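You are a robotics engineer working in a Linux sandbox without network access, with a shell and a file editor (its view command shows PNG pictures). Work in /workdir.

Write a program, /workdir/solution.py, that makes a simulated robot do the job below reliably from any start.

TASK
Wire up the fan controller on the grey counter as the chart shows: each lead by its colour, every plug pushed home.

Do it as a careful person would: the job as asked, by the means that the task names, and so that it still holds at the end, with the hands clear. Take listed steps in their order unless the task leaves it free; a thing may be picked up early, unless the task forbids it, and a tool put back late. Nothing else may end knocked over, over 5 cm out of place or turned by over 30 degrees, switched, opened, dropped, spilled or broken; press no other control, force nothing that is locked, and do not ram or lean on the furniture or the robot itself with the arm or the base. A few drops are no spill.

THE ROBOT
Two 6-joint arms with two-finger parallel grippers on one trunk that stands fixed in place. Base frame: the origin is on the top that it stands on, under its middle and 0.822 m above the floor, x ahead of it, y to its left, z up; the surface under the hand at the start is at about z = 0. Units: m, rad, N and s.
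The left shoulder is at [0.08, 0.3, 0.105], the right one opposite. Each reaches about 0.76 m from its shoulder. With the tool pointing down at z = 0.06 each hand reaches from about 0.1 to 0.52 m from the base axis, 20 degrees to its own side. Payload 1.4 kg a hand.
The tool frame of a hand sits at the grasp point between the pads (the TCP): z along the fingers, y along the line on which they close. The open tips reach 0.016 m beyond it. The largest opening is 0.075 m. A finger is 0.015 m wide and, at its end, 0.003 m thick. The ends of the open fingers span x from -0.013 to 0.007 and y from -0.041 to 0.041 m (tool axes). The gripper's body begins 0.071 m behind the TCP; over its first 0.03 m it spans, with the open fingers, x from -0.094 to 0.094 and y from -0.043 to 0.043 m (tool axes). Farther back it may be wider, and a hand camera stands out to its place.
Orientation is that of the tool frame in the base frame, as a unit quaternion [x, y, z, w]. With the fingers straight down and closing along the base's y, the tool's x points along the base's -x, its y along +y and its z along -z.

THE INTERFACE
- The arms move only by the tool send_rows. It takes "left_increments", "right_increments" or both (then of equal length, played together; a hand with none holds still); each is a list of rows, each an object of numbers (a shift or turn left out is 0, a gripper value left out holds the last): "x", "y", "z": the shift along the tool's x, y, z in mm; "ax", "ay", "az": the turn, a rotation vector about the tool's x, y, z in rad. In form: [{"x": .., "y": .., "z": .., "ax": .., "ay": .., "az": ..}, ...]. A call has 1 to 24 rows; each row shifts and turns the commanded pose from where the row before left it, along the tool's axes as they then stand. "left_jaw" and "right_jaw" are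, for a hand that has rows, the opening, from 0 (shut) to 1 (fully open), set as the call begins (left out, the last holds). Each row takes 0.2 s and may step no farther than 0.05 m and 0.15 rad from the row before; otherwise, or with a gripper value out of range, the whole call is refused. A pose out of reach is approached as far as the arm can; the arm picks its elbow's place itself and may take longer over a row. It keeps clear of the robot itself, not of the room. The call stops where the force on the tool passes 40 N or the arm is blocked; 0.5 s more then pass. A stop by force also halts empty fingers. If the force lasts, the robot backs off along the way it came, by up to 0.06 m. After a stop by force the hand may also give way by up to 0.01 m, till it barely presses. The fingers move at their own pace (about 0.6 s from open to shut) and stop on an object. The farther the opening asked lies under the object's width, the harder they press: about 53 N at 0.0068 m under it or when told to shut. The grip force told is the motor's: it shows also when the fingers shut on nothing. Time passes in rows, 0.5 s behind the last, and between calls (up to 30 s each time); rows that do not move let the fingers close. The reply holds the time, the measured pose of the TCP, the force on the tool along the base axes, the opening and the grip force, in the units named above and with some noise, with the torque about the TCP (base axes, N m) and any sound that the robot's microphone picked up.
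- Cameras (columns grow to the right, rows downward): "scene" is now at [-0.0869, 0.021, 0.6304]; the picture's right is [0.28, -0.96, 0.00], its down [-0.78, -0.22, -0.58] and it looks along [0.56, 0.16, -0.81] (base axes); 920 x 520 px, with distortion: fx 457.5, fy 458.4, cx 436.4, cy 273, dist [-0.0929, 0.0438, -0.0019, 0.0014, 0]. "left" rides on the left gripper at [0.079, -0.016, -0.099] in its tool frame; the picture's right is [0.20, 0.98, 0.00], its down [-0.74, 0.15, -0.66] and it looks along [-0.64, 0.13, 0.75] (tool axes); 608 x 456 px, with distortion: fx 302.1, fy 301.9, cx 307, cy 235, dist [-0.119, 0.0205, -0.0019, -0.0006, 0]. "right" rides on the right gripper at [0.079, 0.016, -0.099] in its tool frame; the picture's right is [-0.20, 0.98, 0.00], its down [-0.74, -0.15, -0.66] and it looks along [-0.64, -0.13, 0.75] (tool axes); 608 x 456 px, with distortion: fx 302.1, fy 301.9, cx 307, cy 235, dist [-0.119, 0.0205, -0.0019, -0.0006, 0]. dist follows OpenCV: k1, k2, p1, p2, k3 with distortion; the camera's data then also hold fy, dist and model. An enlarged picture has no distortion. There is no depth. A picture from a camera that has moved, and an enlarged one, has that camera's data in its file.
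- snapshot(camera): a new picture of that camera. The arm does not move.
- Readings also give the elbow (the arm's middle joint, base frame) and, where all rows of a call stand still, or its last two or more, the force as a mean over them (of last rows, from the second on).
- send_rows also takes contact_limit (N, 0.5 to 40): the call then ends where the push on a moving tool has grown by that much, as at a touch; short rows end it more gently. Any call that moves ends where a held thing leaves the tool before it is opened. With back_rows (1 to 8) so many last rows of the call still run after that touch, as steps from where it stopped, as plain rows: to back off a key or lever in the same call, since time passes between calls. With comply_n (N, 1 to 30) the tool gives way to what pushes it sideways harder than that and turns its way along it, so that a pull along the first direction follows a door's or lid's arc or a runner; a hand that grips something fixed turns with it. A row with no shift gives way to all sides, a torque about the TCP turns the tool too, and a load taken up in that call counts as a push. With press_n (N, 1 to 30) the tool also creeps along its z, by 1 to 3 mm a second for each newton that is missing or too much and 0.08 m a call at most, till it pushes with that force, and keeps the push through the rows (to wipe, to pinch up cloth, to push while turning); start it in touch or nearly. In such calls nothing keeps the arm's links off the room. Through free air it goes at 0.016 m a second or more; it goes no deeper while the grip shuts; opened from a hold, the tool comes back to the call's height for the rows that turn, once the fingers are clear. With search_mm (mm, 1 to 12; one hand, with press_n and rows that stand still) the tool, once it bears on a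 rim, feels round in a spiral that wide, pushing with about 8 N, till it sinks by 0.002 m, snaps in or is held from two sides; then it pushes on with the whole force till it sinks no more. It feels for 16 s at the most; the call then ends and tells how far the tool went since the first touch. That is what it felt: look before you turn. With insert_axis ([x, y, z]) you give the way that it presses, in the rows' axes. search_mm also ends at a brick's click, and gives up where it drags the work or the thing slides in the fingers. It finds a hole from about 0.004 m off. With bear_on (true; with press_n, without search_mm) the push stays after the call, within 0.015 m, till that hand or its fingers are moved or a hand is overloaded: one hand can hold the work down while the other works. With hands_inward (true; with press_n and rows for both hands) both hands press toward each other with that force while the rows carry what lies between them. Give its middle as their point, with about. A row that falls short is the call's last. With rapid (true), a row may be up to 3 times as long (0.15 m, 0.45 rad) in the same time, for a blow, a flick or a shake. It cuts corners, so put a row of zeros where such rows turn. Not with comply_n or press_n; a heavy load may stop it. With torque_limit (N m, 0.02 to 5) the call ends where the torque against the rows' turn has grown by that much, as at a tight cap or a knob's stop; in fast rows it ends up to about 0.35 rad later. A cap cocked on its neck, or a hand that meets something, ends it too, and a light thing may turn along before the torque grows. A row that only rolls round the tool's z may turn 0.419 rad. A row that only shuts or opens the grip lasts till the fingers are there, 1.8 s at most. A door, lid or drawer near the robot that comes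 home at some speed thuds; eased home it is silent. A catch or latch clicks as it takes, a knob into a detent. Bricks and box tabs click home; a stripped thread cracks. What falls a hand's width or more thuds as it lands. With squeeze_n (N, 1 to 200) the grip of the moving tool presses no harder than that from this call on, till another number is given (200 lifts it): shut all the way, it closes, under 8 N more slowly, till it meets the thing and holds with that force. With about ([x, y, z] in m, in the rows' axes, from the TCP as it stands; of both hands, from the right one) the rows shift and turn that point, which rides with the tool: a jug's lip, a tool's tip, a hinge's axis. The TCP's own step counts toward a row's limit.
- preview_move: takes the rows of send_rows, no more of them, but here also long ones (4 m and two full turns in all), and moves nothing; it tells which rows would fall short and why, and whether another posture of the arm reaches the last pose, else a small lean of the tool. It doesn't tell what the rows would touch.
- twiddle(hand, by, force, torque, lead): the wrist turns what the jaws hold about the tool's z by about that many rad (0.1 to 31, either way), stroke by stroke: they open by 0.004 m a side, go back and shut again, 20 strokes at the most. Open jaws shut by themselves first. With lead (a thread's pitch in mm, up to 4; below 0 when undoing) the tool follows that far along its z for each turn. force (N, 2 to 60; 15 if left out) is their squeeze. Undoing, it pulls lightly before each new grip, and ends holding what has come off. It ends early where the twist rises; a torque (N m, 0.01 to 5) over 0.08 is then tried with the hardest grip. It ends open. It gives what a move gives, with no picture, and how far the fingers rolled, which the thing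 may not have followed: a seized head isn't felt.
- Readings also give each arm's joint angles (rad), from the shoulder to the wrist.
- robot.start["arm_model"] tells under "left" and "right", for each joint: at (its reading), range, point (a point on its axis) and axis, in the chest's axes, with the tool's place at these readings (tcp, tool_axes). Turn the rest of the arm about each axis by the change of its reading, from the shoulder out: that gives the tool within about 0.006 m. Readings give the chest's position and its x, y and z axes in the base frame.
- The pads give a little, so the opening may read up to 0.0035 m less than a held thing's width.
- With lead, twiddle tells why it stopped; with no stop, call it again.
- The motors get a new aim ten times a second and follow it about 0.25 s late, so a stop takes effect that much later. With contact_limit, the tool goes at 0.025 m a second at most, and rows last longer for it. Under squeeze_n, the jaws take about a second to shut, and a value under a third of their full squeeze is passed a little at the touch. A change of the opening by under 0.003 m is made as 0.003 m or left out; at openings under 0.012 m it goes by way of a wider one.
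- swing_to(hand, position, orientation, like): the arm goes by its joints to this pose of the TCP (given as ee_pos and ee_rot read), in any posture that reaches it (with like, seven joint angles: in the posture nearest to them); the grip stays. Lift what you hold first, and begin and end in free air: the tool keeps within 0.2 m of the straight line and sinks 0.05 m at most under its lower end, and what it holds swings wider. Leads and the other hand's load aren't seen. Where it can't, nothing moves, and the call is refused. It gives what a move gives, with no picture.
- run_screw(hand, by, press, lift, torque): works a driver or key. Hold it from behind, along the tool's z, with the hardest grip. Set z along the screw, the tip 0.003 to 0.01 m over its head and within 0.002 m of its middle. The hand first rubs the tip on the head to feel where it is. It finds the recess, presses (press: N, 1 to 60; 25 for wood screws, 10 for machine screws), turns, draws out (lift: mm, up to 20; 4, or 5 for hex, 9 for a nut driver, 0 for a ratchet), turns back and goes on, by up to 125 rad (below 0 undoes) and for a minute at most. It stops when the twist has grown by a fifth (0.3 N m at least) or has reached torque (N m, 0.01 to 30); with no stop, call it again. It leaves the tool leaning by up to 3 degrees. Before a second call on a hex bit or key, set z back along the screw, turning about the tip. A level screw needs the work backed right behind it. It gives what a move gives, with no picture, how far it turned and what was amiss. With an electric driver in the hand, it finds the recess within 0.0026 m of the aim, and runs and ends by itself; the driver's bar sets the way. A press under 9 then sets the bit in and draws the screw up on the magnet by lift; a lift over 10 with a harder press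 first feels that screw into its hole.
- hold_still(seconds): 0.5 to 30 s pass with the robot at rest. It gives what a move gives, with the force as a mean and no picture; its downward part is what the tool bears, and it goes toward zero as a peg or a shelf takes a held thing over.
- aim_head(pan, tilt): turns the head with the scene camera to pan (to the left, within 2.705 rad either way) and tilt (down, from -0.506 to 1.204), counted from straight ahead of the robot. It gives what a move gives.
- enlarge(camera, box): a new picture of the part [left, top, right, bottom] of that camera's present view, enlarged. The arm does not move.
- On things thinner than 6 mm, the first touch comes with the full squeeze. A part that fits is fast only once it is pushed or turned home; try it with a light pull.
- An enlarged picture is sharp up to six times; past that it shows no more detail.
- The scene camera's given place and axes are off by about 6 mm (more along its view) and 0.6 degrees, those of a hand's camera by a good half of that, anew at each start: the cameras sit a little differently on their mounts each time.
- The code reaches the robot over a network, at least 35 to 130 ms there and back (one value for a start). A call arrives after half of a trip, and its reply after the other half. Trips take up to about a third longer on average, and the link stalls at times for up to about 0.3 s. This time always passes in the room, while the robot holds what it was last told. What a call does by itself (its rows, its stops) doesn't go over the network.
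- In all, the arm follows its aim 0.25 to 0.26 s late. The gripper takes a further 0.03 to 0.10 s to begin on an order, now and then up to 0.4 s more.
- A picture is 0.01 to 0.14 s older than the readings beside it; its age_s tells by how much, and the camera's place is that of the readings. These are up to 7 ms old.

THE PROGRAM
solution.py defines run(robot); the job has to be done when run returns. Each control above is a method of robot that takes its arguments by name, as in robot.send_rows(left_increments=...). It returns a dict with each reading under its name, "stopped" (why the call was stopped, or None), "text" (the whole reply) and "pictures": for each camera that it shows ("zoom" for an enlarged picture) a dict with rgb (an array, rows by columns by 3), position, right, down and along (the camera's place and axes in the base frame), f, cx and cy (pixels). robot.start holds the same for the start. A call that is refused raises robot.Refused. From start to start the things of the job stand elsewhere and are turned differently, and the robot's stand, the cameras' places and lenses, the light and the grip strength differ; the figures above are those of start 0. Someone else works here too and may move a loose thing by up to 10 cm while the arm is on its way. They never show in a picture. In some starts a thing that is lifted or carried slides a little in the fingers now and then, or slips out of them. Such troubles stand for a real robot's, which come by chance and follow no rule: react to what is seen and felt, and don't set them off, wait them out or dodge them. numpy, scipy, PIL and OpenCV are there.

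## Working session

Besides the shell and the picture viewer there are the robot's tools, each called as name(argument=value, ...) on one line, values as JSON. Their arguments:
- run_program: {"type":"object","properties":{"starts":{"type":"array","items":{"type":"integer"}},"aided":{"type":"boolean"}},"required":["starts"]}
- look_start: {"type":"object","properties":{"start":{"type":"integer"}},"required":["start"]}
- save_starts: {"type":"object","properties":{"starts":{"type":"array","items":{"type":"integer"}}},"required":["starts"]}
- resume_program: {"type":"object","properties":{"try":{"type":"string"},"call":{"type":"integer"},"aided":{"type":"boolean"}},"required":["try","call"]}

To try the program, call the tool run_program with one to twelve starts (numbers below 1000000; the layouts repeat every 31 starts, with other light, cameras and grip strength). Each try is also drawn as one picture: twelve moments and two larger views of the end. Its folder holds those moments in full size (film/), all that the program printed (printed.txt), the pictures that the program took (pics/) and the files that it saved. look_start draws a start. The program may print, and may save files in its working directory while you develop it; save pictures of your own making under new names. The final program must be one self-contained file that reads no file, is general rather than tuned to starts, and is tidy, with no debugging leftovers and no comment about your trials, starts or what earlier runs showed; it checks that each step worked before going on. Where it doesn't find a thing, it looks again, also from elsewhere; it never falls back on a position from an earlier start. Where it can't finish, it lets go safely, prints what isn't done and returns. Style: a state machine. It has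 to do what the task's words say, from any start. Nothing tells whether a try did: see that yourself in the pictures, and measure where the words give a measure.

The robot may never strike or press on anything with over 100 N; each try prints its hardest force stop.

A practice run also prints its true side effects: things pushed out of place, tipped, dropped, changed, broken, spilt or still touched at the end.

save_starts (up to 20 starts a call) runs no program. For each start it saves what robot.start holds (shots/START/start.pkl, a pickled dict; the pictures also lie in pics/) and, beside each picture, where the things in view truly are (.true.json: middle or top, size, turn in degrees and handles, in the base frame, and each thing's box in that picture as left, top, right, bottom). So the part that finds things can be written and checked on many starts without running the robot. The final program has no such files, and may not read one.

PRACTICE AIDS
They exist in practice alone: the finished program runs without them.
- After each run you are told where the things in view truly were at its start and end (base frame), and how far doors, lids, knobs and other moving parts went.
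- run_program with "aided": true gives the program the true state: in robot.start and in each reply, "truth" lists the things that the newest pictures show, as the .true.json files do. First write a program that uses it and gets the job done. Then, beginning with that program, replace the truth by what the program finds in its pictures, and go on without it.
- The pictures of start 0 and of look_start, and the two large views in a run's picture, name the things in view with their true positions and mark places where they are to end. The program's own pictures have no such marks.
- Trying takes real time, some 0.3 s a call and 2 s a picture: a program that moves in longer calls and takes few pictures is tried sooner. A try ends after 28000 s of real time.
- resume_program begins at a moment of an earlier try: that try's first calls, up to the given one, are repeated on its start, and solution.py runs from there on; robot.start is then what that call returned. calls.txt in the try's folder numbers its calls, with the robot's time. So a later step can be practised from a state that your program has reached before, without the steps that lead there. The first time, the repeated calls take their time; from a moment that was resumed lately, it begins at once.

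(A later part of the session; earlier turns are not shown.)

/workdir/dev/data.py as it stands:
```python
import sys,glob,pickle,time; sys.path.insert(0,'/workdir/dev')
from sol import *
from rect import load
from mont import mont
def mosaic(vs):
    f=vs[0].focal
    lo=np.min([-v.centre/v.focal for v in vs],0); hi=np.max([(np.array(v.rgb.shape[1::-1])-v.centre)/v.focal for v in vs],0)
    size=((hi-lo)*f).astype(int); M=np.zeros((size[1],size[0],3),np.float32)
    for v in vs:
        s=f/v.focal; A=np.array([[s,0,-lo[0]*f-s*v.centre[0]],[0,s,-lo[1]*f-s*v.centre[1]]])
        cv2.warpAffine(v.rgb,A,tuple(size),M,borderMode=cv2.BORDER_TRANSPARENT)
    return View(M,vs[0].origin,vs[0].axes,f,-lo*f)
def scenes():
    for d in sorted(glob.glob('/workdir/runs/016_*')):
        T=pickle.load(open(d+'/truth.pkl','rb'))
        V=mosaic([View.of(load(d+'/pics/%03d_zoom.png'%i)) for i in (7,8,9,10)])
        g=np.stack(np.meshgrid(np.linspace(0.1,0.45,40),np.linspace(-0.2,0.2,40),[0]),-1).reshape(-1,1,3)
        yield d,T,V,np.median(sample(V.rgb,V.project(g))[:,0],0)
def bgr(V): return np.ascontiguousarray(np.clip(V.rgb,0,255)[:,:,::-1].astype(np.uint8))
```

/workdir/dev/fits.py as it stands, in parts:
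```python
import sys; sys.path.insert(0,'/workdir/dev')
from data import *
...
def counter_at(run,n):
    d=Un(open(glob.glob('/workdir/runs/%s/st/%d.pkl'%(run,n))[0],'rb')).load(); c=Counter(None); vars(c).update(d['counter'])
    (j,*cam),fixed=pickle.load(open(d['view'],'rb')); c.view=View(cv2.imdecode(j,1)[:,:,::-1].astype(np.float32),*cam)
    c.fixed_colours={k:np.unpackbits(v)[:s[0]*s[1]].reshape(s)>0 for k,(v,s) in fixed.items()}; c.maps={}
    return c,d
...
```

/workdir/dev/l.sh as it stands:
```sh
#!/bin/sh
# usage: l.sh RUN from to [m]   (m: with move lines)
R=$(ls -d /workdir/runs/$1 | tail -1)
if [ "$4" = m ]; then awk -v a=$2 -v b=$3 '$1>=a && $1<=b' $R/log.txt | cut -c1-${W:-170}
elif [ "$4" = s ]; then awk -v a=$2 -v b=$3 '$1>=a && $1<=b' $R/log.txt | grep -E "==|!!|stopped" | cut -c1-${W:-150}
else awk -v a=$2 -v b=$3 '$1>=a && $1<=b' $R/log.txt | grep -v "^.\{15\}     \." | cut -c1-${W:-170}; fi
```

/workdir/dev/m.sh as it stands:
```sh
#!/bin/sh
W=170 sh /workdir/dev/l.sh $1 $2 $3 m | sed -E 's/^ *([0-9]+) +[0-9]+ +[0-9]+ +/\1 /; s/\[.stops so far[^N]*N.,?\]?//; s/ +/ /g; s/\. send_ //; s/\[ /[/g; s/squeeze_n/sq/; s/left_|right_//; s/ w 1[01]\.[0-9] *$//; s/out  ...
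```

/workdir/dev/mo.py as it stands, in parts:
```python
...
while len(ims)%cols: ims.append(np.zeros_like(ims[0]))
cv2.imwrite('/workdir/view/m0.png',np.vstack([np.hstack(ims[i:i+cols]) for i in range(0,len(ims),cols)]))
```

run_program(starts=[157,165,166,167,169,170,178,180,181,182,47,52])

```text
start 157: the program ran to its end; ended at 131 s after 94 calls; force stops 0; side effects: none; picture: runs/068_start157/film.png
truly, at the start (base frame, m): yellow lead middle [0.354, 0.481, 0.002]; yellow plug middle [0.385, 0.352, 0.006], turned -157.0 degrees; yellow plug middle [0.425, 0.369, 0.006], turned 23.0 degrees; green lead middle [0.23, -0.13, 0.002]; green plug middle [0.227, 0.003, 0.006], turned 172.0 degrees; green plug middle [0.27, -0.003, 0.006], turned -8.0 degrees; white lead middle [0.375, -0.201, 0.004]; white plug middle [0.401, -0.07, 0.006], turned -37.0 degrees; white plug middle [0.441, -0.085, 0.006], turned -17.0 degrees; blue lead middle [0.204, 0.493, 0.002]; blue plug middle [0.236, 0.366, 0.006], turned -176.0 degrees; red lead middle [0.229, 0.216, 0.002]; red plug middle [0.178, 0.095, 0.006], turned 166.0 degrees; red plug middle [0.22, 0.085, 0.006], turned 131.0 degrees; orange lead middle [0.384, -0.181, 0.004]; orange plug middle [0.301, -0.082, 0.006], turned 24.0 degrees
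truly, at the end (base frame, m): yellow lead middle [0.354, 0.481, 0.002]; yellow plug middle [0.385, 0.352, 0.006], turned -157.0 degrees; yellow plug middle [0.425, 0.369, 0.006], turned 23.0 degrees; green lead middle [0.23, -0.13, 0.002]; green plug middle [0.227, 0.003, 0.006], turned 172.0 degrees; green plug middle [0.27, -0.003, 0.006], turned -8.0 degrees; white lead middle [0.365, -0.253, 0.007]; white plug middle [0.4, -0.132, 0.007], turned 173.0 degrees; white plug middle [0.463, -0.152, 0.006], turned 145.0 degrees; blue lead middle [0.204, 0.493, 0.002]; blue plug middle [0.192, 0.363, 0.006], turned -176.0 degrees; blue plug middle [0.236, 0.366, 0.006], turned -176.0 degrees; red lead middle [0.229, 0.216, 0.002]; red plug middle [0.178, 0.095, 0.006], turned 166.0 degrees; red plug middle [0.22, 0.085, 0.006], turned 131.0 degrees; orange lead middle [0.42, -0.194, 0.003]
dev stop
calls 94 time 130.1

start 165: the program ran to its end; ended at 124 s after 92 calls; force stops 0; side effects: none; picture: runs/068_start165/film.png
truly, at the start (base frame, m): yellow lead middle [0.403, 0.587, 0.002]; yellow plug middle [0.375, 0.457, 0.006], turned 178.0 degrees; yellow plug middle [0.419, 0.455, 0.006], turned -3.0 degrees; green lead middle [0.131, 0.005, 0.002]; green plug middle [0.105, 0.136, 0.006], turned -178.0 degrees; green plug middle [0.149, 0.137, 0.006], turned 2.0 degrees; white lead middle [0.391, -0.131, 0.003]; white plug middle [0.399, -0.003, 0.006], turned 168.0 degrees; white plug middle [0.442, -0.003, 0.006], turned 167.0 degrees; blue lead middle [0.21, 0.478, 0.002]; red lead middle [0.259, 0.198, 0.002]; red plug middle [0.211, 0.076, 0.006], turned 168.0 degrees; red plug middle [0.254, 0.067, 0.006], turned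 133.0 degrees; orange lead middle [0.331, -0.121, 0.003]; orange plug middle [0.306, 0.009, 0.006], turned 1.0 degrees; orange plug middle [0.35, 0.007, 0.006], turned -1.0 degrees
truly, at the end (base frame, m): yellow lead middle [0.403, 0.587, 0.002]; yellow plug middle [0.375, 0.457, 0.006], turned 178.0 degrees; yellow plug middle [0.419, 0.455, 0.006], turned -3.0 degrees; green lead middle [0.131, 0.005, 0.002]; green plug middle [0.105, 0.136, 0.006], turned -178.0 degrees; green plug middle [0.149, 0.137, 0.006], turned 2.0 degrees; white lead middle [0.452, -0.175, 0.004]; white plug middle [0.445, -0.038, 0.006], turned -5.0 degrees; white plug middle [0.47, -0.051, 0.006], turned -172.0 degrees; blue lead middle [0.21, 0.478, 0.002]; blue plug middle [0.146, 0.364, 0.006], turned 160.0 degrees; blue plug middle [0.188, 0.349, 0.006], turned 160.0 degrees; red lead middle [0.259, 0.198, 0.002]; red plug middle [0.211, 0.076, 0.006], turned 168.0 degrees; red plug middle [0.254, 0.067, 0.006], turned 133.0 degrees; orange lead middle [0.417, -0.193, 0.004]
dev stop
calls 92 time 123.7

start 166: the program ran to its end; ended at 72 s after 57 calls; force stops 0; side effects: none; picture: runs/068_start166/film.png
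truly, at the start (base frame, m): yellow lead middle [0.388, 0.48, 0.002]; yellow plug middle [0.359, 0.35, 0.006], turned 177.0 degrees; yellow plug middle [0.403, 0.347, 0.006], turned -3.0 degrees; green lead middle [0.265, -0.211, 0.003]; green plug middle [0.218, -0.085, 0.006], turned 7.0 degrees; green plug middle [0.262, -0.08, 0.006], turned -53.0 degrees; white lead middle [0.423, -0.24, 0.002]; white plug middle [0.395, -0.109, 0.006], turned -178.0 degrees; white plug middle [0.439, -0.108, 0.006], turned 2.0 degrees; blue lead middle [0.19, 0.327, 0.002]; blue plug middle [0.117, 0.218, 0.006], turned 155.0 degrees; blue plug middle [0.157, 0.2, 0.006], turned 155.0 degrees; red lead middle [0.246, 0.198, 0.002]; red plug middle [0.177, 0.086, 0.006], turned 158.0 degrees; red plug middle [0.218, 0.07, 0.006], turned 123.0 degrees; orange lead middle [0.3, -0.207, 0.003]
truly, at the end (base frame, m): yellow lead middle [0.388, 0.48, 0.002]; yellow plug middle [0.359, 0.35, 0.006], turned 177.0 degrees; yellow plug middle [0.403, 0.347, 0.006], turned -3.0 degrees; green lead middle [0.269, -0.215, 0.002]; green plug middle [0.217, -0.085, 0.006], turned -172.0 degrees; green plug middle [0.278, -0.087, 0.006], turned -165.0 degrees; white lead middle [0.423, -0.24, 0.002]; white plug middle [0.395, -0.109, 0.006], turned -178.0 degrees; white plug middle [0.439, -0.108, 0.006], turned 2.0 degrees; blue lead middle [0.19, 0.327, 0.002]; blue plug middle [0.117, 0.218, 0.006], turned 155.0 degrees; blue plug middle [0.157, 0.2, 0.006], turned 155.0 degrees; red lead middle [0.246, 0.198, 0.002]; red plug middle [0.177, 0.086, 0.006], turned 158.0 degrees; red plug middle [0.218, 0.07, 0.006], turned 123.0 degrees; orange lead middle [0.267, -0.213, 0.007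]
dev stop
calls 57 time 71.4

start 167: the program ran to its end; ended at 70 s after 55 calls; force stops 0; side effects: none; picture: runs/068_start167/film.png
truly, at the start (base frame, m): yellow lead middle [0.346, 0.596, 0.004]; yellow plug middle [0.379, 0.469, 0.006], turned 23.0 degrees; yellow plug middle [0.402, 0.476, 0.006], turned 17.0 degrees; green lead middle [0.107, -0.015, 0.002]; green plug middle [0.115, 0.118, 0.006], turned 167.0 degrees; green plug middle [0.158, 0.108, 0.006], turned -13.0 degrees; white lead middle [0.391, -0.147, 0.002]; white plug middle [0.403, -0.015, 0.006], turned 165.0 degrees; white plug middle [0.446, -0.026, 0.006], turned -15.0 degrees; blue lead middle [0.29, 0.609, 0.003]; blue plug middle [0.227, 0.495, 0.006], turned 161.0 degrees; red lead middle [0.263, 0.307, 0.002]; red plug middle [0.199, 0.197, 0.006], turned 151.0 degrees; red plug middle [0.237, 0.176, 0.006], turned 150.0 degrees; orange lead middle [0.274, -0.076, 0.002]; orange plug middle [0.27, 0.055, 0.006], turned 172.0 degrees
truly, at the end (base frame, m): yellow lead middle [0.308, 0.574, 0.002]; yellow plug middle [0.381, 0.467, 0.006], turned 41.0 degrees; yellow plug middle [0.404, 0.479, 0.006], turned 37.0 degrees; green lead middle [0.107, -0.015, 0.002]; green plug middle [0.115, 0.118, 0.006], turned 167.0 degrees; green plug middle [0.158, 0.108, 0.006], turned -13.0 degrees; white lead middle [0.391, -0.147, 0.002]; white plug middle [0.403, -0.015, 0.006], turned 165.0 degrees; white plug middle [0.446, -0.026, 0.006], turned -15.0 degrees; blue lead middle [0.24, 0.604, 0.005]; blue plug middle [0.224, 0.504, 0.006], turned 131.0 degrees; blue plug middle [0.271, 0.471, 0.006], turned 20.0 degrees; red lead middle [0.263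, 0.307, 0.002]; red plug middle [0.199, 0.197, 0.006], turned 151.0 degrees; red plug middle [0.237, 0.176, 0.006], turned 150.0 degrees; orange lead middle [0.274, -0.076, 0.002]
dev stop
calls 55 time 69.7

start 169: the program ran to its end; ended at 68 s after 54 calls; force stops 0; side effects: none; picture: runs/068_start169/film.png
truly, at the start (base frame, m): yellow lead middle [0.432, 0.469, 0.002]; yellow plug middle [0.339, 0.374, 0.006], turned 145.0 degrees; yellow plug middle [0.375, 0.349, 0.006], turned -35.0 degrees; green lead middle [0.15, -0.142, 0.002]; green plug middle [0.101, -0.018, 0.006], turned -168.0 degrees; green plug middle [0.144, -0.009, 0.006], turned 12.0 degrees; white lead middle [0.397, -0.188, 0.005]; white plug middle [0.405, -0.057, 0.006], turned 168.0 degrees; white plug middle [0.445, -0.063, 0.006], turned 165.0 degrees; blue lead middle [0.218, 0.476, 0.002]; blue plug middle [0.237, 0.346, 0.006], turned -162.0 degrees; blue plug middle [0.279, 0.36, 0.006], turned -162.0 degrees; red lead middle [0.271, 0.235, 0.002]; red plug middle [0.192, 0.134, 0.006], turned 146.0 degrees; red plug middle [0.228, 0.109, 0.006], turned 144.0 degrees; orange lead middle [0.379, -0.202, 0.003]
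truly, at the end (base frame, m): yellow lead middle [0.432, 0.469, 0.002]; yellow plug middle [0.339, 0.374, 0.006], turned 145.0 degrees; yellow plug middle [0.375, 0.349, 0.006], turned -35.0 degrees; green lead middle [0.15, -0.142, 0.002]; green plug middle [0.101, -0.018, 0.006], turned -168.0 degrees; green plug middle [0.144, -0.009, 0.006], turned 12.0 degrees; white lead middle [0.38, -0.206, 0.005]; white plug middle [0.364, -0.071, 0.006], turned 164.0 degrees; white plug middle [0.443, -0.085, 0.006], turned 166.0 degrees; blue lead middle [0.218, 0.476, 0.002]; blue plug middle [0.237, 0.346, 0.006], turned -162.0 degrees; blue plug middle [0.279, 0.36, 0.006], turned -162.0 degrees; red lead middle [0.271, 0.235, 0.002]; red plug middle [0.192, 0.134, 0.006], turned 146.0 degrees; red plug middle [0.228, 0.109, 0.006], turned 144.0 degrees; orange lead middle [0.341, -0.224, 0.004]
dev stop
calls 54 time 67.9

start 170: the program ran to its end; ended at 72 s after 57 calls; force stops 0; side effects: none; picture: runs/068_start170/film.png
truly, at the start (base frame, m): yellow lead middle [0.475, 0.492, 0.002]; yellow plug middle [0.378, 0.401, 0.006], turned 143.0 degrees; yellow plug middle [0.413, 0.374, 0.006], turned -38.0 degrees; green lead middle [0.165, -0.038, 0.003]; green plug middle [0.112, 0.094, 0.006], turned 14.0 degrees; green plug middle [0.156, 0.085, 0.006], turned 18.0 degrees; white lead middle [0.438, -0.175, 0.002]; white plug middle [0.398, -0.048, 0.006], turned -172.0 degrees; white plug middle [0.441, -0.042, 0.006], turned 8.0 degrees; blue lead middle [0.305, 0.516, 0.002]; red lead middle [0.244, 0.259, 0.002]; red plug middle [0.211, 0.132, 0.006], turned 175.0 degrees; red plug middle [0.255, 0.128, 0.006],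 turned 140.0 degrees; orange lead middle [0.21, -0.124, 0.004]; orange plug middle [0.249, 0.0, 0.006], turned 154.0 degrees; orange plug middle [0.288, -0.018, 0.006], turned 154.0 degrees
truly, at the end (base frame, m): yellow lead middle [0.475, 0.492, 0.002]; yellow plug middle [0.378, 0.401, 0.006], turned 143.0 degrees; yellow plug middle [0.413, 0.374, 0.006], turned -38.0 degrees; green lead middle [0.167, -0.037, 0.003]; green plug middle [0.113, 0.094, 0.006], turned -166.0 degrees; green plug middle [0.158, 0.085, 0.006], turned 20.0 degrees; white lead middle [0.438, -0.175, 0.002]; white plug middle [0.398, -0.048, 0.006], turned -172.0 degrees; white plug middle [0.441, -0.042, 0.006], turned 8.0 degrees; blue lead middle [0.305, 0.516, 0.002]; blue plug middle [0.214, 0.422, 0.006], turned 145.0 degrees; blue plug middle [0.25, 0.397, 0.006], turned 145.0 degrees; red lead middle [0.244, 0.259, 0.002]; red plug middle [0.211, 0.132, 0.006], turned 175.0 degrees; red plug middle [0.255, 0.128, 0.006], turned 140.0 degrees; orange lead middle [0.229, -0.143, 0.003]
dev stop
calls 57 time 71.2

start 178: the program ran to its end; ended at 75 s after 58 calls; force stops 0; side effects: none; picture: runs/068_start178/film.png
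truly, at the start (base frame, m): yellow lead middle [0.349, 0.552, 0.002]; yellow plug middle [0.339, 0.419, 0.006], turned -175.0 degrees; yellow plug middle [0.383, 0.423, 0.006], turned 5.0 degrees; green lead middle [0.197, -0.203, 0.003]; green plug middle [0.166, -0.073, 0.006], turned 6.0 degrees; green plug middle [0.207, -0.072, 0.006], turned 5.0 degrees; white lead middle [0.403, -0.182, 0.002]; white plug middle [0.369, -0.053, 0.006], turned -175.0 degrees; white plug middle [0.413, -0.049, 0.006], turned 5.0 degrees; blue lead middle [0.132, 0.482, 0.002]; red lead middle [0.187, 0.217, 0.002]; red plug middle [0.148, 0.092, 0.006], turned 173.0 degrees; red plug middle [0.192, 0.086, 0.006], turned 137.0 degrees; orange lead middle [0.244, -0.215, 0.003]; orange plug middle [0.257, -0.087, 0.006], turned 166.0 degrees; orange plug middle [0.293, -0.093, 0.006], turned 166.0 degrees
truly, at the end (base frame, m): yellow lead middle [0.349, 0.552, 0.002]; yellow plug middle [0.339, 0.419, 0.006], turned -175.0 degrees; yellow plug middle [0.383, 0.423, 0.006], turned 5.0 degrees; green lead middle [0.225, -0.238, 0.003]; green plug middle [0.192, -0.11, 0.006], turned 8.0 degrees; green plug middle [0.215, -0.107, 0.006], turned 10.0 degrees; white lead middle [0.403, -0.182, 0.002]; white plug middle [0.369, -0.053, 0.006], turned -175.0 degrees; white plug middle [0.413, -0.049, 0.006], turned 5.0 degrees; blue lead middle [0.132, 0.482, 0.002]; blue plug middle [0.188, 0.364, 0.006], turned -145.0 degrees; blue plug middle [0.224, 0.389, 0.006], turned -145.0 degrees; red lead middle [0.187, 0.217, 0.002]; red plug middle [0.148, 0.092, 0.006], turned 173.0 degrees; red plug middle [0.192, 0.086, 0.006], turned 137.0 degrees; orange lead middle [0.239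, -0.226, 0.006]
dev stop
calls 58 time 74.7

start 180: the program ran to its end; ended at 79 s after 57 calls; force stops 0; side effects: none; picture: runs/068_start180/film.png
truly, at the start (base frame, m): yellow lead middle [0.421, 0.586, 0.002]; yellow plug middle [0.344, 0.478, 0.006], turned 154.0 degrees; yellow plug middle [0.383, 0.458, 0.006], turned -26.0 degrees; green lead middle [0.25, -0.087, 0.005]; green plug middle [0.182, 0.026, 0.006], turned 30.0 degrees; green plug middle [0.206, 0.034, 0.006], turned 21.0 degrees; white lead middle [0.405, -0.147, 0.002]; white plug middle [0.392, -0.015, 0.006], turned 176.0 degrees; white plug middle [0.436, -0.018, 0.006], turned -4.0 degrees; blue lead middle [0.098, 0.481, 0.002]; red lead middle [0.263, 0.328, 0.002]; red plug middle [0.197, 0.215, 0.006], turned 160.0 degrees; red plug middle [0.238, 0.2, 0.006], turned 124.0 degrees; orange lead middle [0.229, 0.003, 0.007]; orange plug middle [0.155, 0.114, 0.006], turned 34.0 degrees; orange plug middle [0.213, 0.123, 0.006], turned 4.0 degrees
truly, at the end (base frame, m): yellow lead middle [0.421, 0.586, 0.002]; yellow plug middle [0.344, 0.478, 0.006], turned 154.0 degrees; yellow plug middle [0.383, 0.458, 0.006], turned -26.0 degrees; green lead middle [0.255, -0.094, 0.004]; green plug middle [0.188, 0.018, 0.006], turned 33.0 degrees; green plug middle [0.21, 0.028, 0.006], turned -159.0 degrees; white lead middle [0.405, -0.147, 0.002]; white plug middle [0.392, -0.015, 0.006], turned 176.0 degrees; white plug middle [0.436, -0.018, 0.006], turned -4.0 degrees; blue lead middle [0.098, 0.481, 0.002]; blue plug middle [0.135, 0.355, 0.006], turned -154.0 degrees; blue plug middle [0.174, 0.375, 0.006], turned -154.0 degrees; red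 lead middle [0.263, 0.328, 0.002]; red plug middle [0.197, 0.215, 0.006], turned 160.0 degrees; red plug middle [0.238, 0.2, 0.006], turned 124.0 degrees; orange lead middle [0.215, -0.021, 0.008]
dev stop
calls 57 time 78.6

start 181: the program ran to its end; ended at 74 s after 57 calls; force stops 0; side effects: none; picture: runs/068_start181/film.png
truly, at the start (base frame, m): yellow lead middle [0.365, 0.467, 0.002]; yellow plug middle [0.335, 0.337, 0.006], turned 177.0 degrees; yellow plug middle [0.379, 0.334, 0.006], turned -4.0 degrees; green lead middle [0.168, -0.209, 0.004]; green plug middle [0.108, -0.083, 0.006], turned 14.0 degrees; green plug middle [0.155, -0.083, 0.006], turned 18.0 degrees; white lead middle [0.329, -0.179, 0.002]; white plug middle [0.36, -0.049, 0.006], turned 157.0 degrees; white plug middle [0.401, -0.067, 0.006], turned -23.0 degrees; blue lead middle [0.18, 0.438, 0.002]; blue plug middle [0.177, 0.307, 0.006], turned 176.0 degrees; blue plug middle [0.221, 0.313, 0.006], turned 12.0 degrees; red lead middle [0.174, 0.214, 0.002]; red plug middle [0.093, 0.111, 0.006], turned 158.0 degrees; red plug middle [0.134, 0.094, 0.006], turned 157.0 degrees; orange lead middle [0.214, -0.197, 0.002]
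truly, at the end (base frame, m): yellow lead middle [0.365, 0.467, 0.002]; yellow plug middle [0.335, 0.337, 0.006], turned 177.0 degrees; yellow plug middle [0.379, 0.334, 0.006], turned -4.0 degrees; green lead middle [0.161, -0.21, 0.002]; green plug middle [0.109, -0.082, 0.006], turned -166.0 degrees; green plug middle [0.156, -0.082, 0.006], turned -161.0 degrees; white lead middle [0.329, -0.179, 0.002]; white plug middle [0.36, -0.049, 0.006], turned 157.0 degrees; white plug middle [0.401, -0.067, 0.006], turned -23.0 degrees; blue lead middle [0.18, 0.438, 0.002]; blue plug middle [0.177, 0.307, 0.006], turned 176.0 degrees; blue plug middle [0.221, 0.313, 0.006], turned 12.0 degrees; red lead middle [0.174, 0.214, 0.002]; red plug middle [0.093, 0.111, 0.006], turned 158.0 degrees; red plug middle [0.134, 0.094, 0.006], turned 157.0 degrees; orange lead middle [0.229, -0.196, 0.005]
dev stop
calls 57 time 73.3

start 182: the program ran to its end; ended at 72 s after 54 calls; force stops 0; side effects: none; picture: runs/068_start182/film.png
truly, at the start (base frame, m): yellow lead middle [0.43, 0.498, 0.002]; yellow plug middle [0.35, 0.392, 0.006], turned 153.0 degrees; yellow plug middle [0.389, 0.371, 0.006], turned -28.0 degrees; green lead middle [0.206, -0.221, 0.003]; green plug middle [0.173, -0.092, 0.006], turned -176.0 degrees; green plug middle [0.216, -0.089, 0.006], turned -36.0 degrees; white lead middle [0.434, -0.223, 0.002]; white plug middle [0.405, -0.093, 0.006], turned -177.0 degrees; white plug middle [0.448, -0.091, 0.006], turned 3.0 degrees; blue lead middle [0.249, 0.445, 0.002]; blue plug middle [0.262, 0.315, 0.006], turned 15.0 degrees; blue plug middle [0.304, 0.326, 0.006], turned -165.0 degrees; red lead middle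 [0.237, 0.264, 0.002]; red plug middle [0.208, 0.149, 0.006], turned 156.0 degrees; red plug middle [0.248, 0.131, 0.006], turned 155.0 degrees; orange lead middle [0.242, -0.173, 0.004]
truly, at the end (base frame, m): yellow lead middle [0.43, 0.498, 0.002]; yellow plug middle [0.35, 0.392, 0.006], turned 153.0 degrees; yellow plug middle [0.389, 0.371, 0.006], turned -28.0 degrees; green lead middle [0.217, -0.23, 0.002]; green plug middle [0.173, -0.092, 0.006], turned -175.0 degrees; green plug middle [0.238, -0.11, 0.006], turned -164.0 degrees; white lead middle [0.434, -0.223, 0.002]; white plug middle [0.405, -0.093, 0.006], turned -177.0 degrees; white plug middle [0.448, -0.091, 0.006], turned 3.0 degrees; blue lead middle [0.249, 0.445, 0.002]; blue plug middle [0.262, 0.315, 0.006], turned 15.0 degrees; blue plug middle [0.304, 0.326, 0.006], turned -165.0 degrees; red lead middle [0.237, 0.264, 0.002]; red plug middle [0.208, 0.149, 0.006], turned 156.0 degrees; red plug middle [0.248, 0.131, 0.006], turned 155.0 degrees; orange lead middle [0.248, -0.166, 0.008]
dev stop
calls 54 time 71.4

start 47: the program ran to its end; ended at 74 s after 58 calls; force stops 0; side effects: none; picture: runs/068_start47/film.png
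truly, at the start (base frame, m): yellow lead middle [0.312, 0.521, 0.004]; yellow plug middle [0.317, 0.389, 0.007], turned -115.0 degrees; yellow plug middle [0.359, 0.395, 0.006], turned -138.0 degrees; green lead middle [0.162, -0.172, 0.002]; green plug middle [0.13, -0.042, 0.006], turned -176.0 degrees; green plug middle [0.174, -0.039, 0.006], turned 4.0 degrees; white lead middle [0.426, -0.211, 0.002]; white plug middle [0.388, -0.083, 0.006], turned -173.0 degrees; white plug middle [0.432, -0.078, 0.006], turned 7.0 degrees; blue lead middle [0.33, 0.43, 0.002]; blue plug middle [0.245, 0.334, 0.006], turned 152.0 degrees; blue plug middle [0.28, 0.307, 0.006], turned 148.0 degrees; red lead middle [0.267, 0.149, 0.002]; red plug middle [0.225, 0.025, 0.006], turned 171.0 degrees; red plug middle [0.268, 0.018, 0.006], turned 136.0 degrees; orange lead middle [0.309, -0.206, 0.002]
truly, at the end (base frame, m): yellow lead middle [0.339, 0.575, 0.002]; yellow plug middle [0.352, 0.448, 0.006], turned 14.0 degrees; yellow plug middle [0.37, 0.443, 0.006], turned 9.0 degrees; green lead middle [0.162, -0.172, 0.002]; green plug middle [0.13, -0.042, 0.006], turned -176.0 degrees; green plug middle [0.174, -0.039, 0.006], turned 4.0 degrees; white lead middle [0.426, -0.211, 0.002]; white plug middle [0.388, -0.083, 0.006], turned -173.0 degrees; white plug middle [0.432, -0.078, 0.006], turned 7.0 degrees; blue lead middle [0.333, 0.43, 0.007]; blue plug middle [0.274, 0.327, 0.006], turned 165.0 degrees; blue plug middle [0.294, 0.296, 0.006], turned 157.0 degrees; red lead middle [0.267, 0.149, 0.002]; red plug middle [0.225, 0.025, 0.006], turned 171.0 degrees; red plug middle [0.268, 0.018, 0.006], turned 136.0 degrees; orange lead middle [0.309, -0.206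, 0.002]
dev stop
calls 58 time 73.5

start 52: the program ran to its end; ended at 18 s after 20 calls; force stops 0; side effects: none; picture: runs/068_start52/film.png
truly, at the start (base frame, m): yellow lead middle [0.358, 0.497, 0.002]; yellow plug middle [0.317, 0.37, 0.006], turned 172.0 degrees; yellow plug middle [0.361, 0.364, 0.006], turned -9.0 degrees; green lead middle [0.227, -0.172, 0.002]; green plug middle [0.204, -0.041, 0.006], turned -180.0 degrees; green plug middle [0.248, -0.04, 0.006], turned 0.0 degrees; white lead middle [0.383, -0.185, 0.002]; white plug middle [0.404, -0.052, 0.006], turned 160.0 degrees; white plug middle [0.445, -0.069, 0.006], turned -20.0 degrees; blue lead middle [0.232, 0.412, 0.002]; blue plug middle [0.16, 0.303, 0.006], turned 156.0 degrees; blue plug middle [0.2, 0.285, 0.006], turned 156.0 degrees; red lead middle [0.24, 0.265, 0.002]; red plug middle [0.227, 0.132, 0.006], turned -154.0 degrees; red plug middle [0.266, 0.151, 0.006], turned -154.0 degrees; orange lead middle [0.31, -0.196, 0.002]
truly, at the end (base frame, m): yellow lead middle [0.358, 0.497, 0.002]; yellow plug middle [0.317, 0.37, 0.006], turned 172.0 degrees; yellow plug middle [0.361, 0.364, 0.006], turned -9.0 degrees; green lead middle [0.227, -0.172, 0.002]; green plug middle [0.204, -0.041, 0.006], turned -180.0 degrees; green plug middle [0.248, -0.04, 0.006], turned 0.0 degrees; white lead middle [0.383, -0.185, 0.002]; white plug middle [0.404, -0.052, 0.006], turned 160.0 degrees; white plug middle [0.445, -0.069, 0.006], turned -20.0 degrees; blue lead middle [0.232, 0.412, 0.002]; blue plug middle [0.16, 0.303, 0.006], turned 156.0 degrees; blue plug middle [0.2, 0.285, 0.006], turned 156.0 degrees; red lead middle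 [0.24, 0.265, 0.002]; red plug middle [0.227, 0.132, 0.006], turned -154.0 degrees; red plug middle [0.266, 0.151, 0.006], turned -154.0 degrees; orange lead middle [0.31, -0.196, 0.002]
dev stop
calls 20 time 16.1
```

```bash
cd /workdir; for s in 157 165 166 167 169 170 178 180 181 182 47; do echo $s $(sh dev/sum.sh 068_start$s); done; cat > /tmp/q46.py <<'E'
import sys; sys.path.insert(0,'/workdir/dev')
from fits import *
import os
ims=[]
for run in sys.argv[1:]:
    vs=sorted(int(f[4:-4]) for f in os.listdir(f'/workdir/runs/{run}/st') if f[0]=='v')
    ns=sorted(int(f[:-4]) for f in os.listdir(f'/workdir/runs/{run}/st') if f[0]!='v')
    left=run.split('start')[1] in('167','47')
    for v in vs[1:] if len(vs)>2 else vs:
        c,d=counter_at(run,v)
        x0,y0,x1,y1=(0,100,750,650) if left else (850,200,1600,750)
        t=cv2.resize(bgr(c.view)[y0:y1,x0:x1],(450,330),interpolation=cv2.INTER_AREA); cv2.putText(t,run[9:]+' %d'%v,(4,22),0,0.7,(255,255,0),2); ims.append(t)
cols=4; ims+=[np.zeros_like(ims[0])]*(-len(ims)%cols)
cv2.imwrite('/workdir/view/m0.png',np.vstack([np.hstack(ims[i:i+cols]) for i in range(0,len(ims),cols)]))
E
python /tmp/q46.py $(for s in 157 165 166 167 169 170 178 180 181 182 47; do echo 068_start$s; done)
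```

```text
157 20 whi con.ALA R (334,-304) c0.10 t0 ->(334,5)@2 TUG 57 whi con.ALA R (332,-334) c0.27 t0 ->(331,5)@2 TUG
165 20 whi con.ALA R (384,-228) c0.15 t0 F ->(383,6)@1 TUG 56 whi con.ALA R (439,-267) c0.12 t0 F ->(439,1)@1 TUG
166 20 ora bat.LIG R (280,-236) c0.90 t0 ->(279,6)@3 TUG
167 20 blu con.FAN L (269,629) c1.20 t0 F ->(268,6)@8 TUG
169 20 whi con.ALA R (353,-275) c1.16 t0 ->(353,-275)@2 TUG
170 20 ora bat.LIG R (171,-216) c0.29 t14 ->(171,-216)@2 TUG
178 20 ora bat.LIG R (249,-297) c0.52 t0 F ->(249,1)@2 TUG
180 20 ora bat.LIG L (281,-61) c0.41 t0 ->(280,7)@9 TUG
181 20 ora bat.LIG R (234,-217) c1.15 t0 F ->(234,4)@8 TUG
182 20 ora bat.LIG R (210,-253) c1.00 t14 ->(210,-253)@2 TUG
47 20 blu con.FAN L (381,497) c0.17 t0 ->(381,2)@2 TUG
```

View /workdir/view/m0.png

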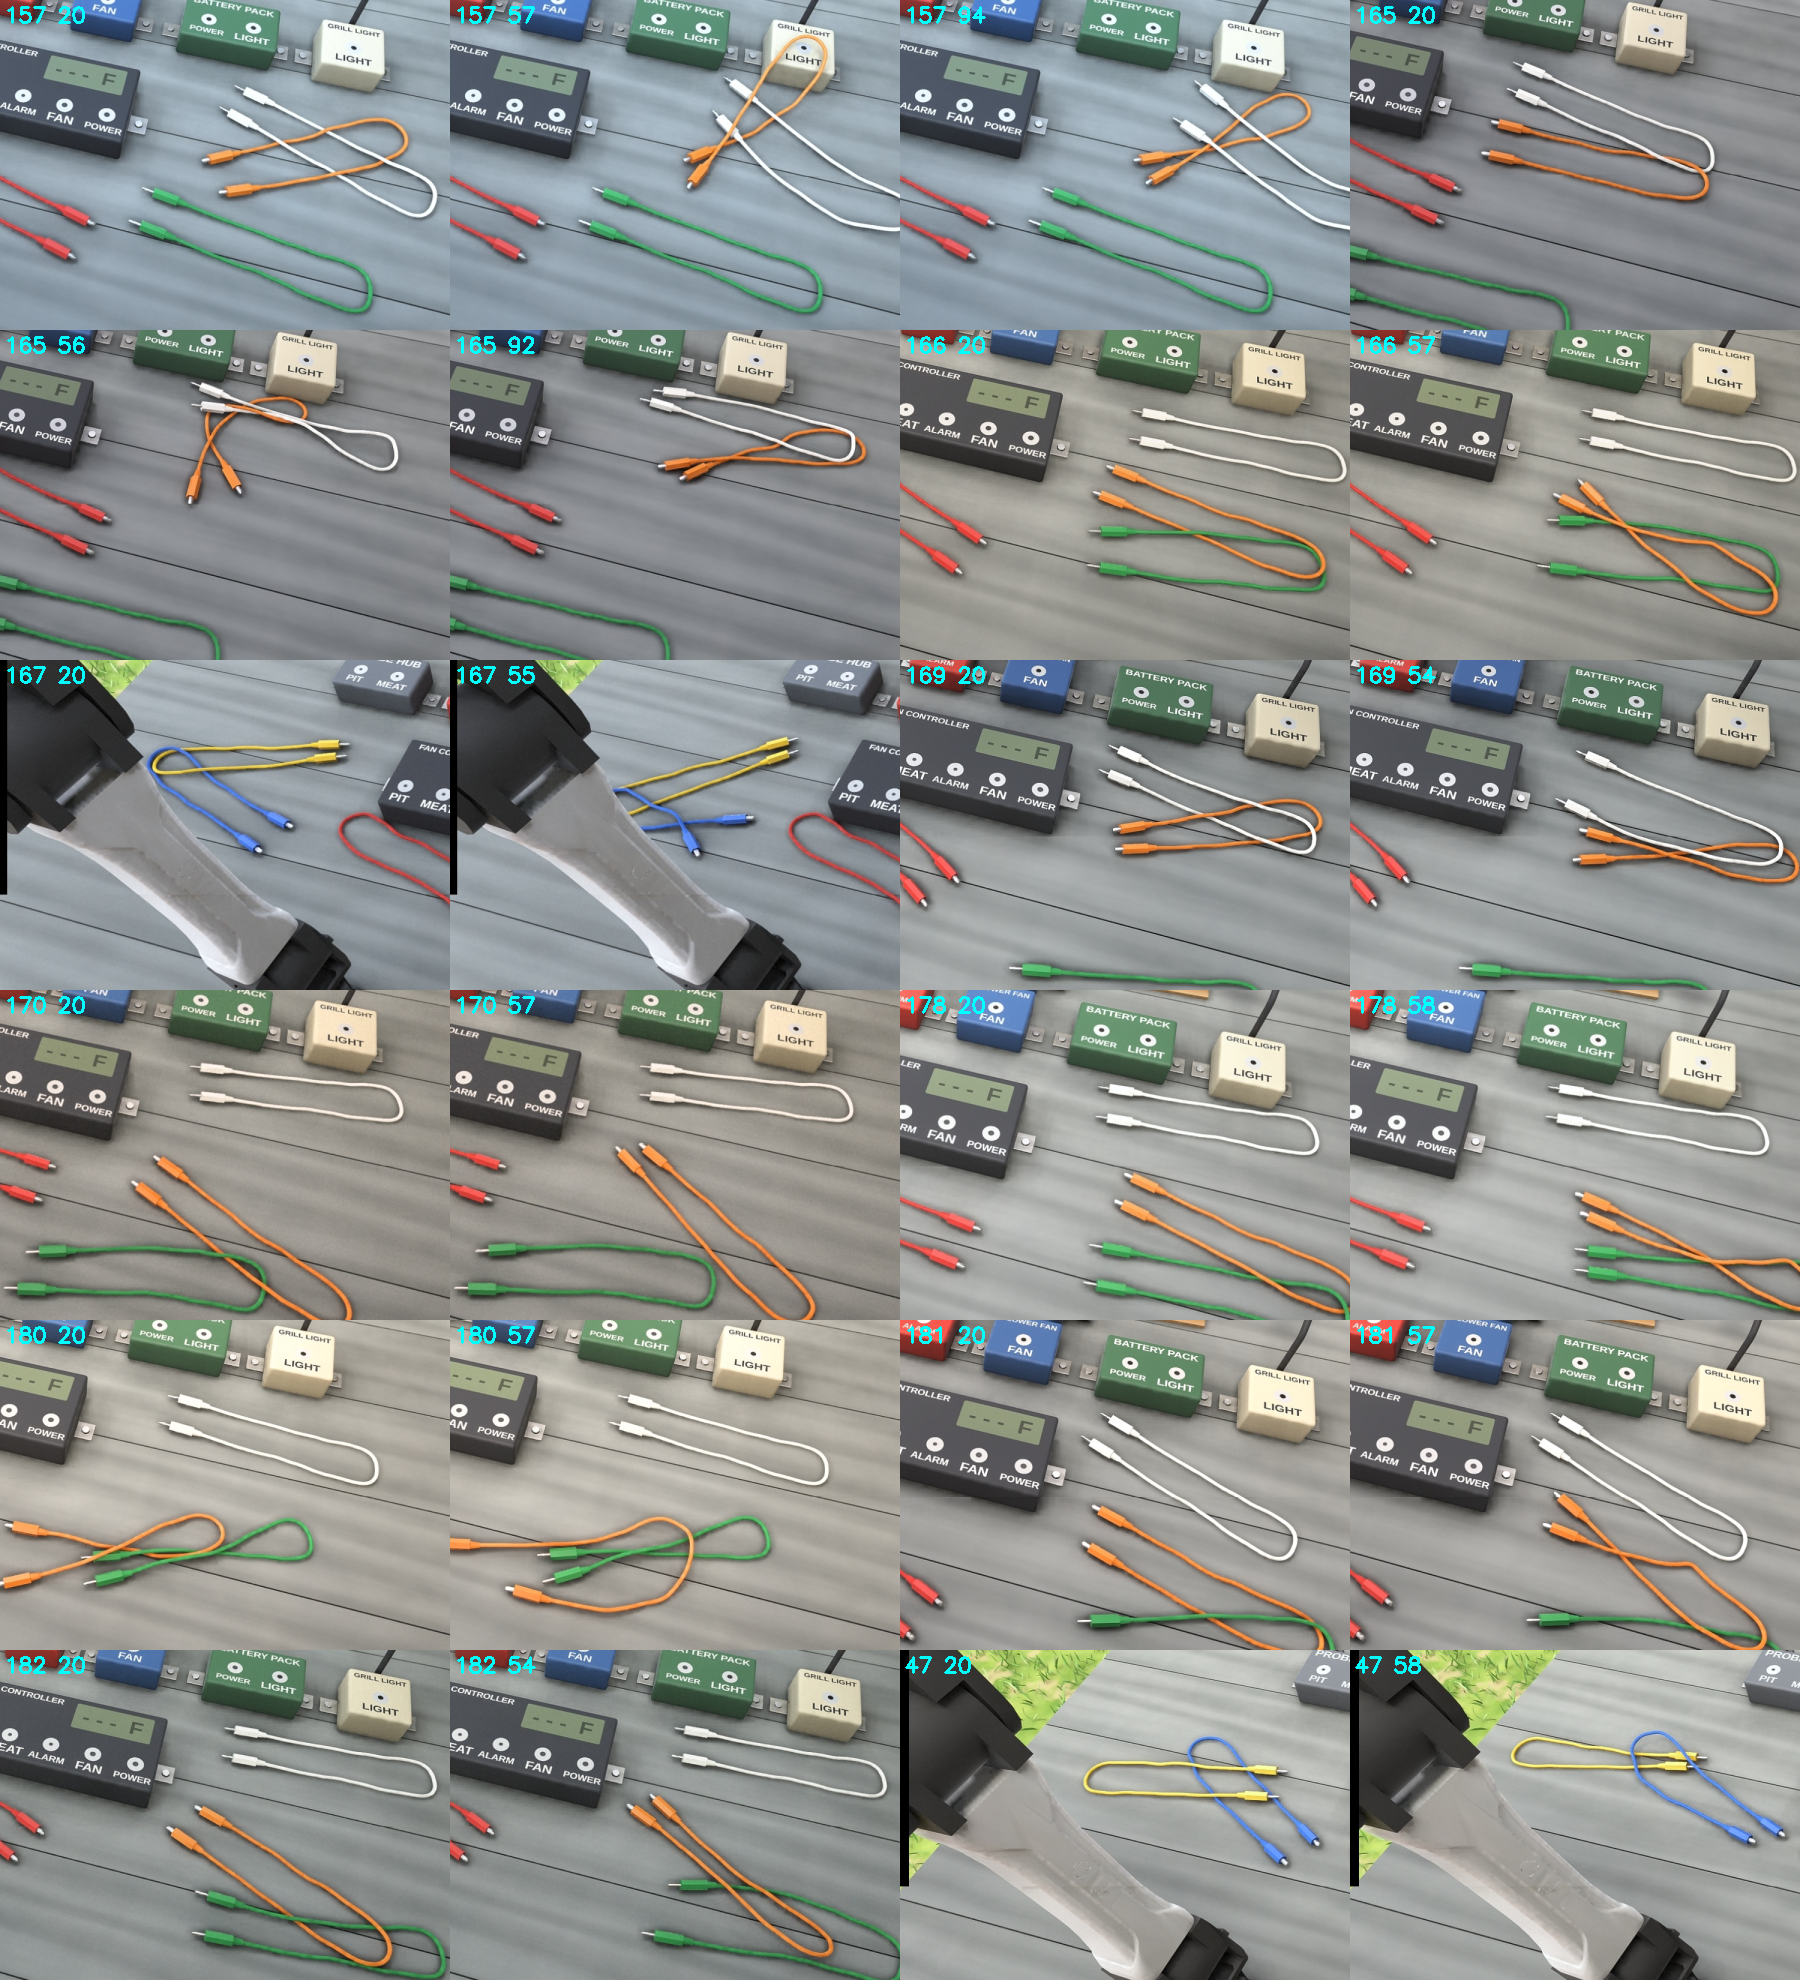

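```bash
cd /workdir && ls runs/068_start157/dbg runs/068_start165/dbg | tr '\n' ' '; python - <<'E'
import glob,cv2,numpy as np
ims=[]
for s in (157,165):
    for f in sorted(glob.glob(f'/workdir/runs/068_start{s}/dbg/*after_up*')):
        im=cv2.imread(f)[0:420,470:920]; cv2.putText(im,f'{s} '+f.split('/')[-1][:4],(4,22),0,0.7,(255,255,0),2); ims.append(im)
cols=4; ims+=[np.zeros_like(ims[0])]*(-len(ims)%cols)
cv2.imwrite('/workdir/view/m0.png',np.vstack([np.hstack(ims[i:i+cols]) for i in range(0,len(ims),cols)]))
E
sh dev/m.sh 068_start157 36 56 | cut -c1-150
```

```text
runs/068_start157/dbg: 0020_scene.jpg 0022_find.jpg 0024_find.jpg 0034_after_up.jpg 0037_after_up.jpg 0038_after_hoist.jpg 0057_scene.jpg 0059_find.jpg 0061_find.jpg 0071_after_up.jpg 0074_after_up.jpg 0075_after_hoist.jpg  runs/068_start165/dbg: 0020_scene.jpg 0022_find.jpg 0024_find.jpg 0033_after_up.jpg 0036_after_up.jpg 0037_after_hoist.jpg 0056_scene.jpg 0058_find.jpg 0060_find.jpg 0069_after_up.jpg 0072_after_up.jpg 0073_after_hoist.jpg 36 r 13 p [359.3 -247.5 127.2] F [1.1 -0.1 1.2] w 3.2 
38 == lay_down white controller ALARM right
39 r 9 p [324.8 -307.3 55.4] F [-0.1 1.1 0.2] w 3.2 
40 r 1 p [328.3 -308. 51.4] F [-1.6 0.9 1.4] w 3.2 
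41 r 1 p [330.1 -308.7 47.3] F [-1. 0.3 0.4] w 3.2 
42 r 1 p [331.1 -308.8 43.4] F [0.7 -0.1 0.7] w 3.2 
43 r 1 p [331.5 -308.3 40.7] F [-0.4 -0.7 -0.2] w 3.2 
44 r 1 p [332.6 -308.3 37. ] F [0.8 -0.6 0.1] w 3.2 
45 r 1 p [333.3 -308. 33.8] F [-0.4 -0.3 0.4] w 3.2 
46 r 1 p [334.1 -308. 29.8] F [-0.4 0.3 0.8] w 3.2 
47 r 1 p [335.6 -307.7 25.8] F [0.7 -0.1 0.6] w 3.2 
48 r 1 p [336.6 -307.8 22.6] F [0.2 -0.3 1. ] w 3.2 
49 r 1 p [337.4 -307.9 17.9] F [-0.6 -0.6 -0.4] w 3.2 
50 r 1 p [337.5 -307.5 15.4] F [-2. 0.8 4.8] w 3.2 
51 r 4 {'jaw': 0.267} p [334.9 -313.2 16.5] F [-0.4 -3.1 2.3] w 19.7 
52 r 6 p [341.8 -308.5 60.9] F [-0.1 -0.6 -1.5] w 20.0 
52 == survey white controller ALARM right
53 r 10 p [215.7 -500.4 254.7] F [-0.3 -1.4 0.1] w 20.0 
```

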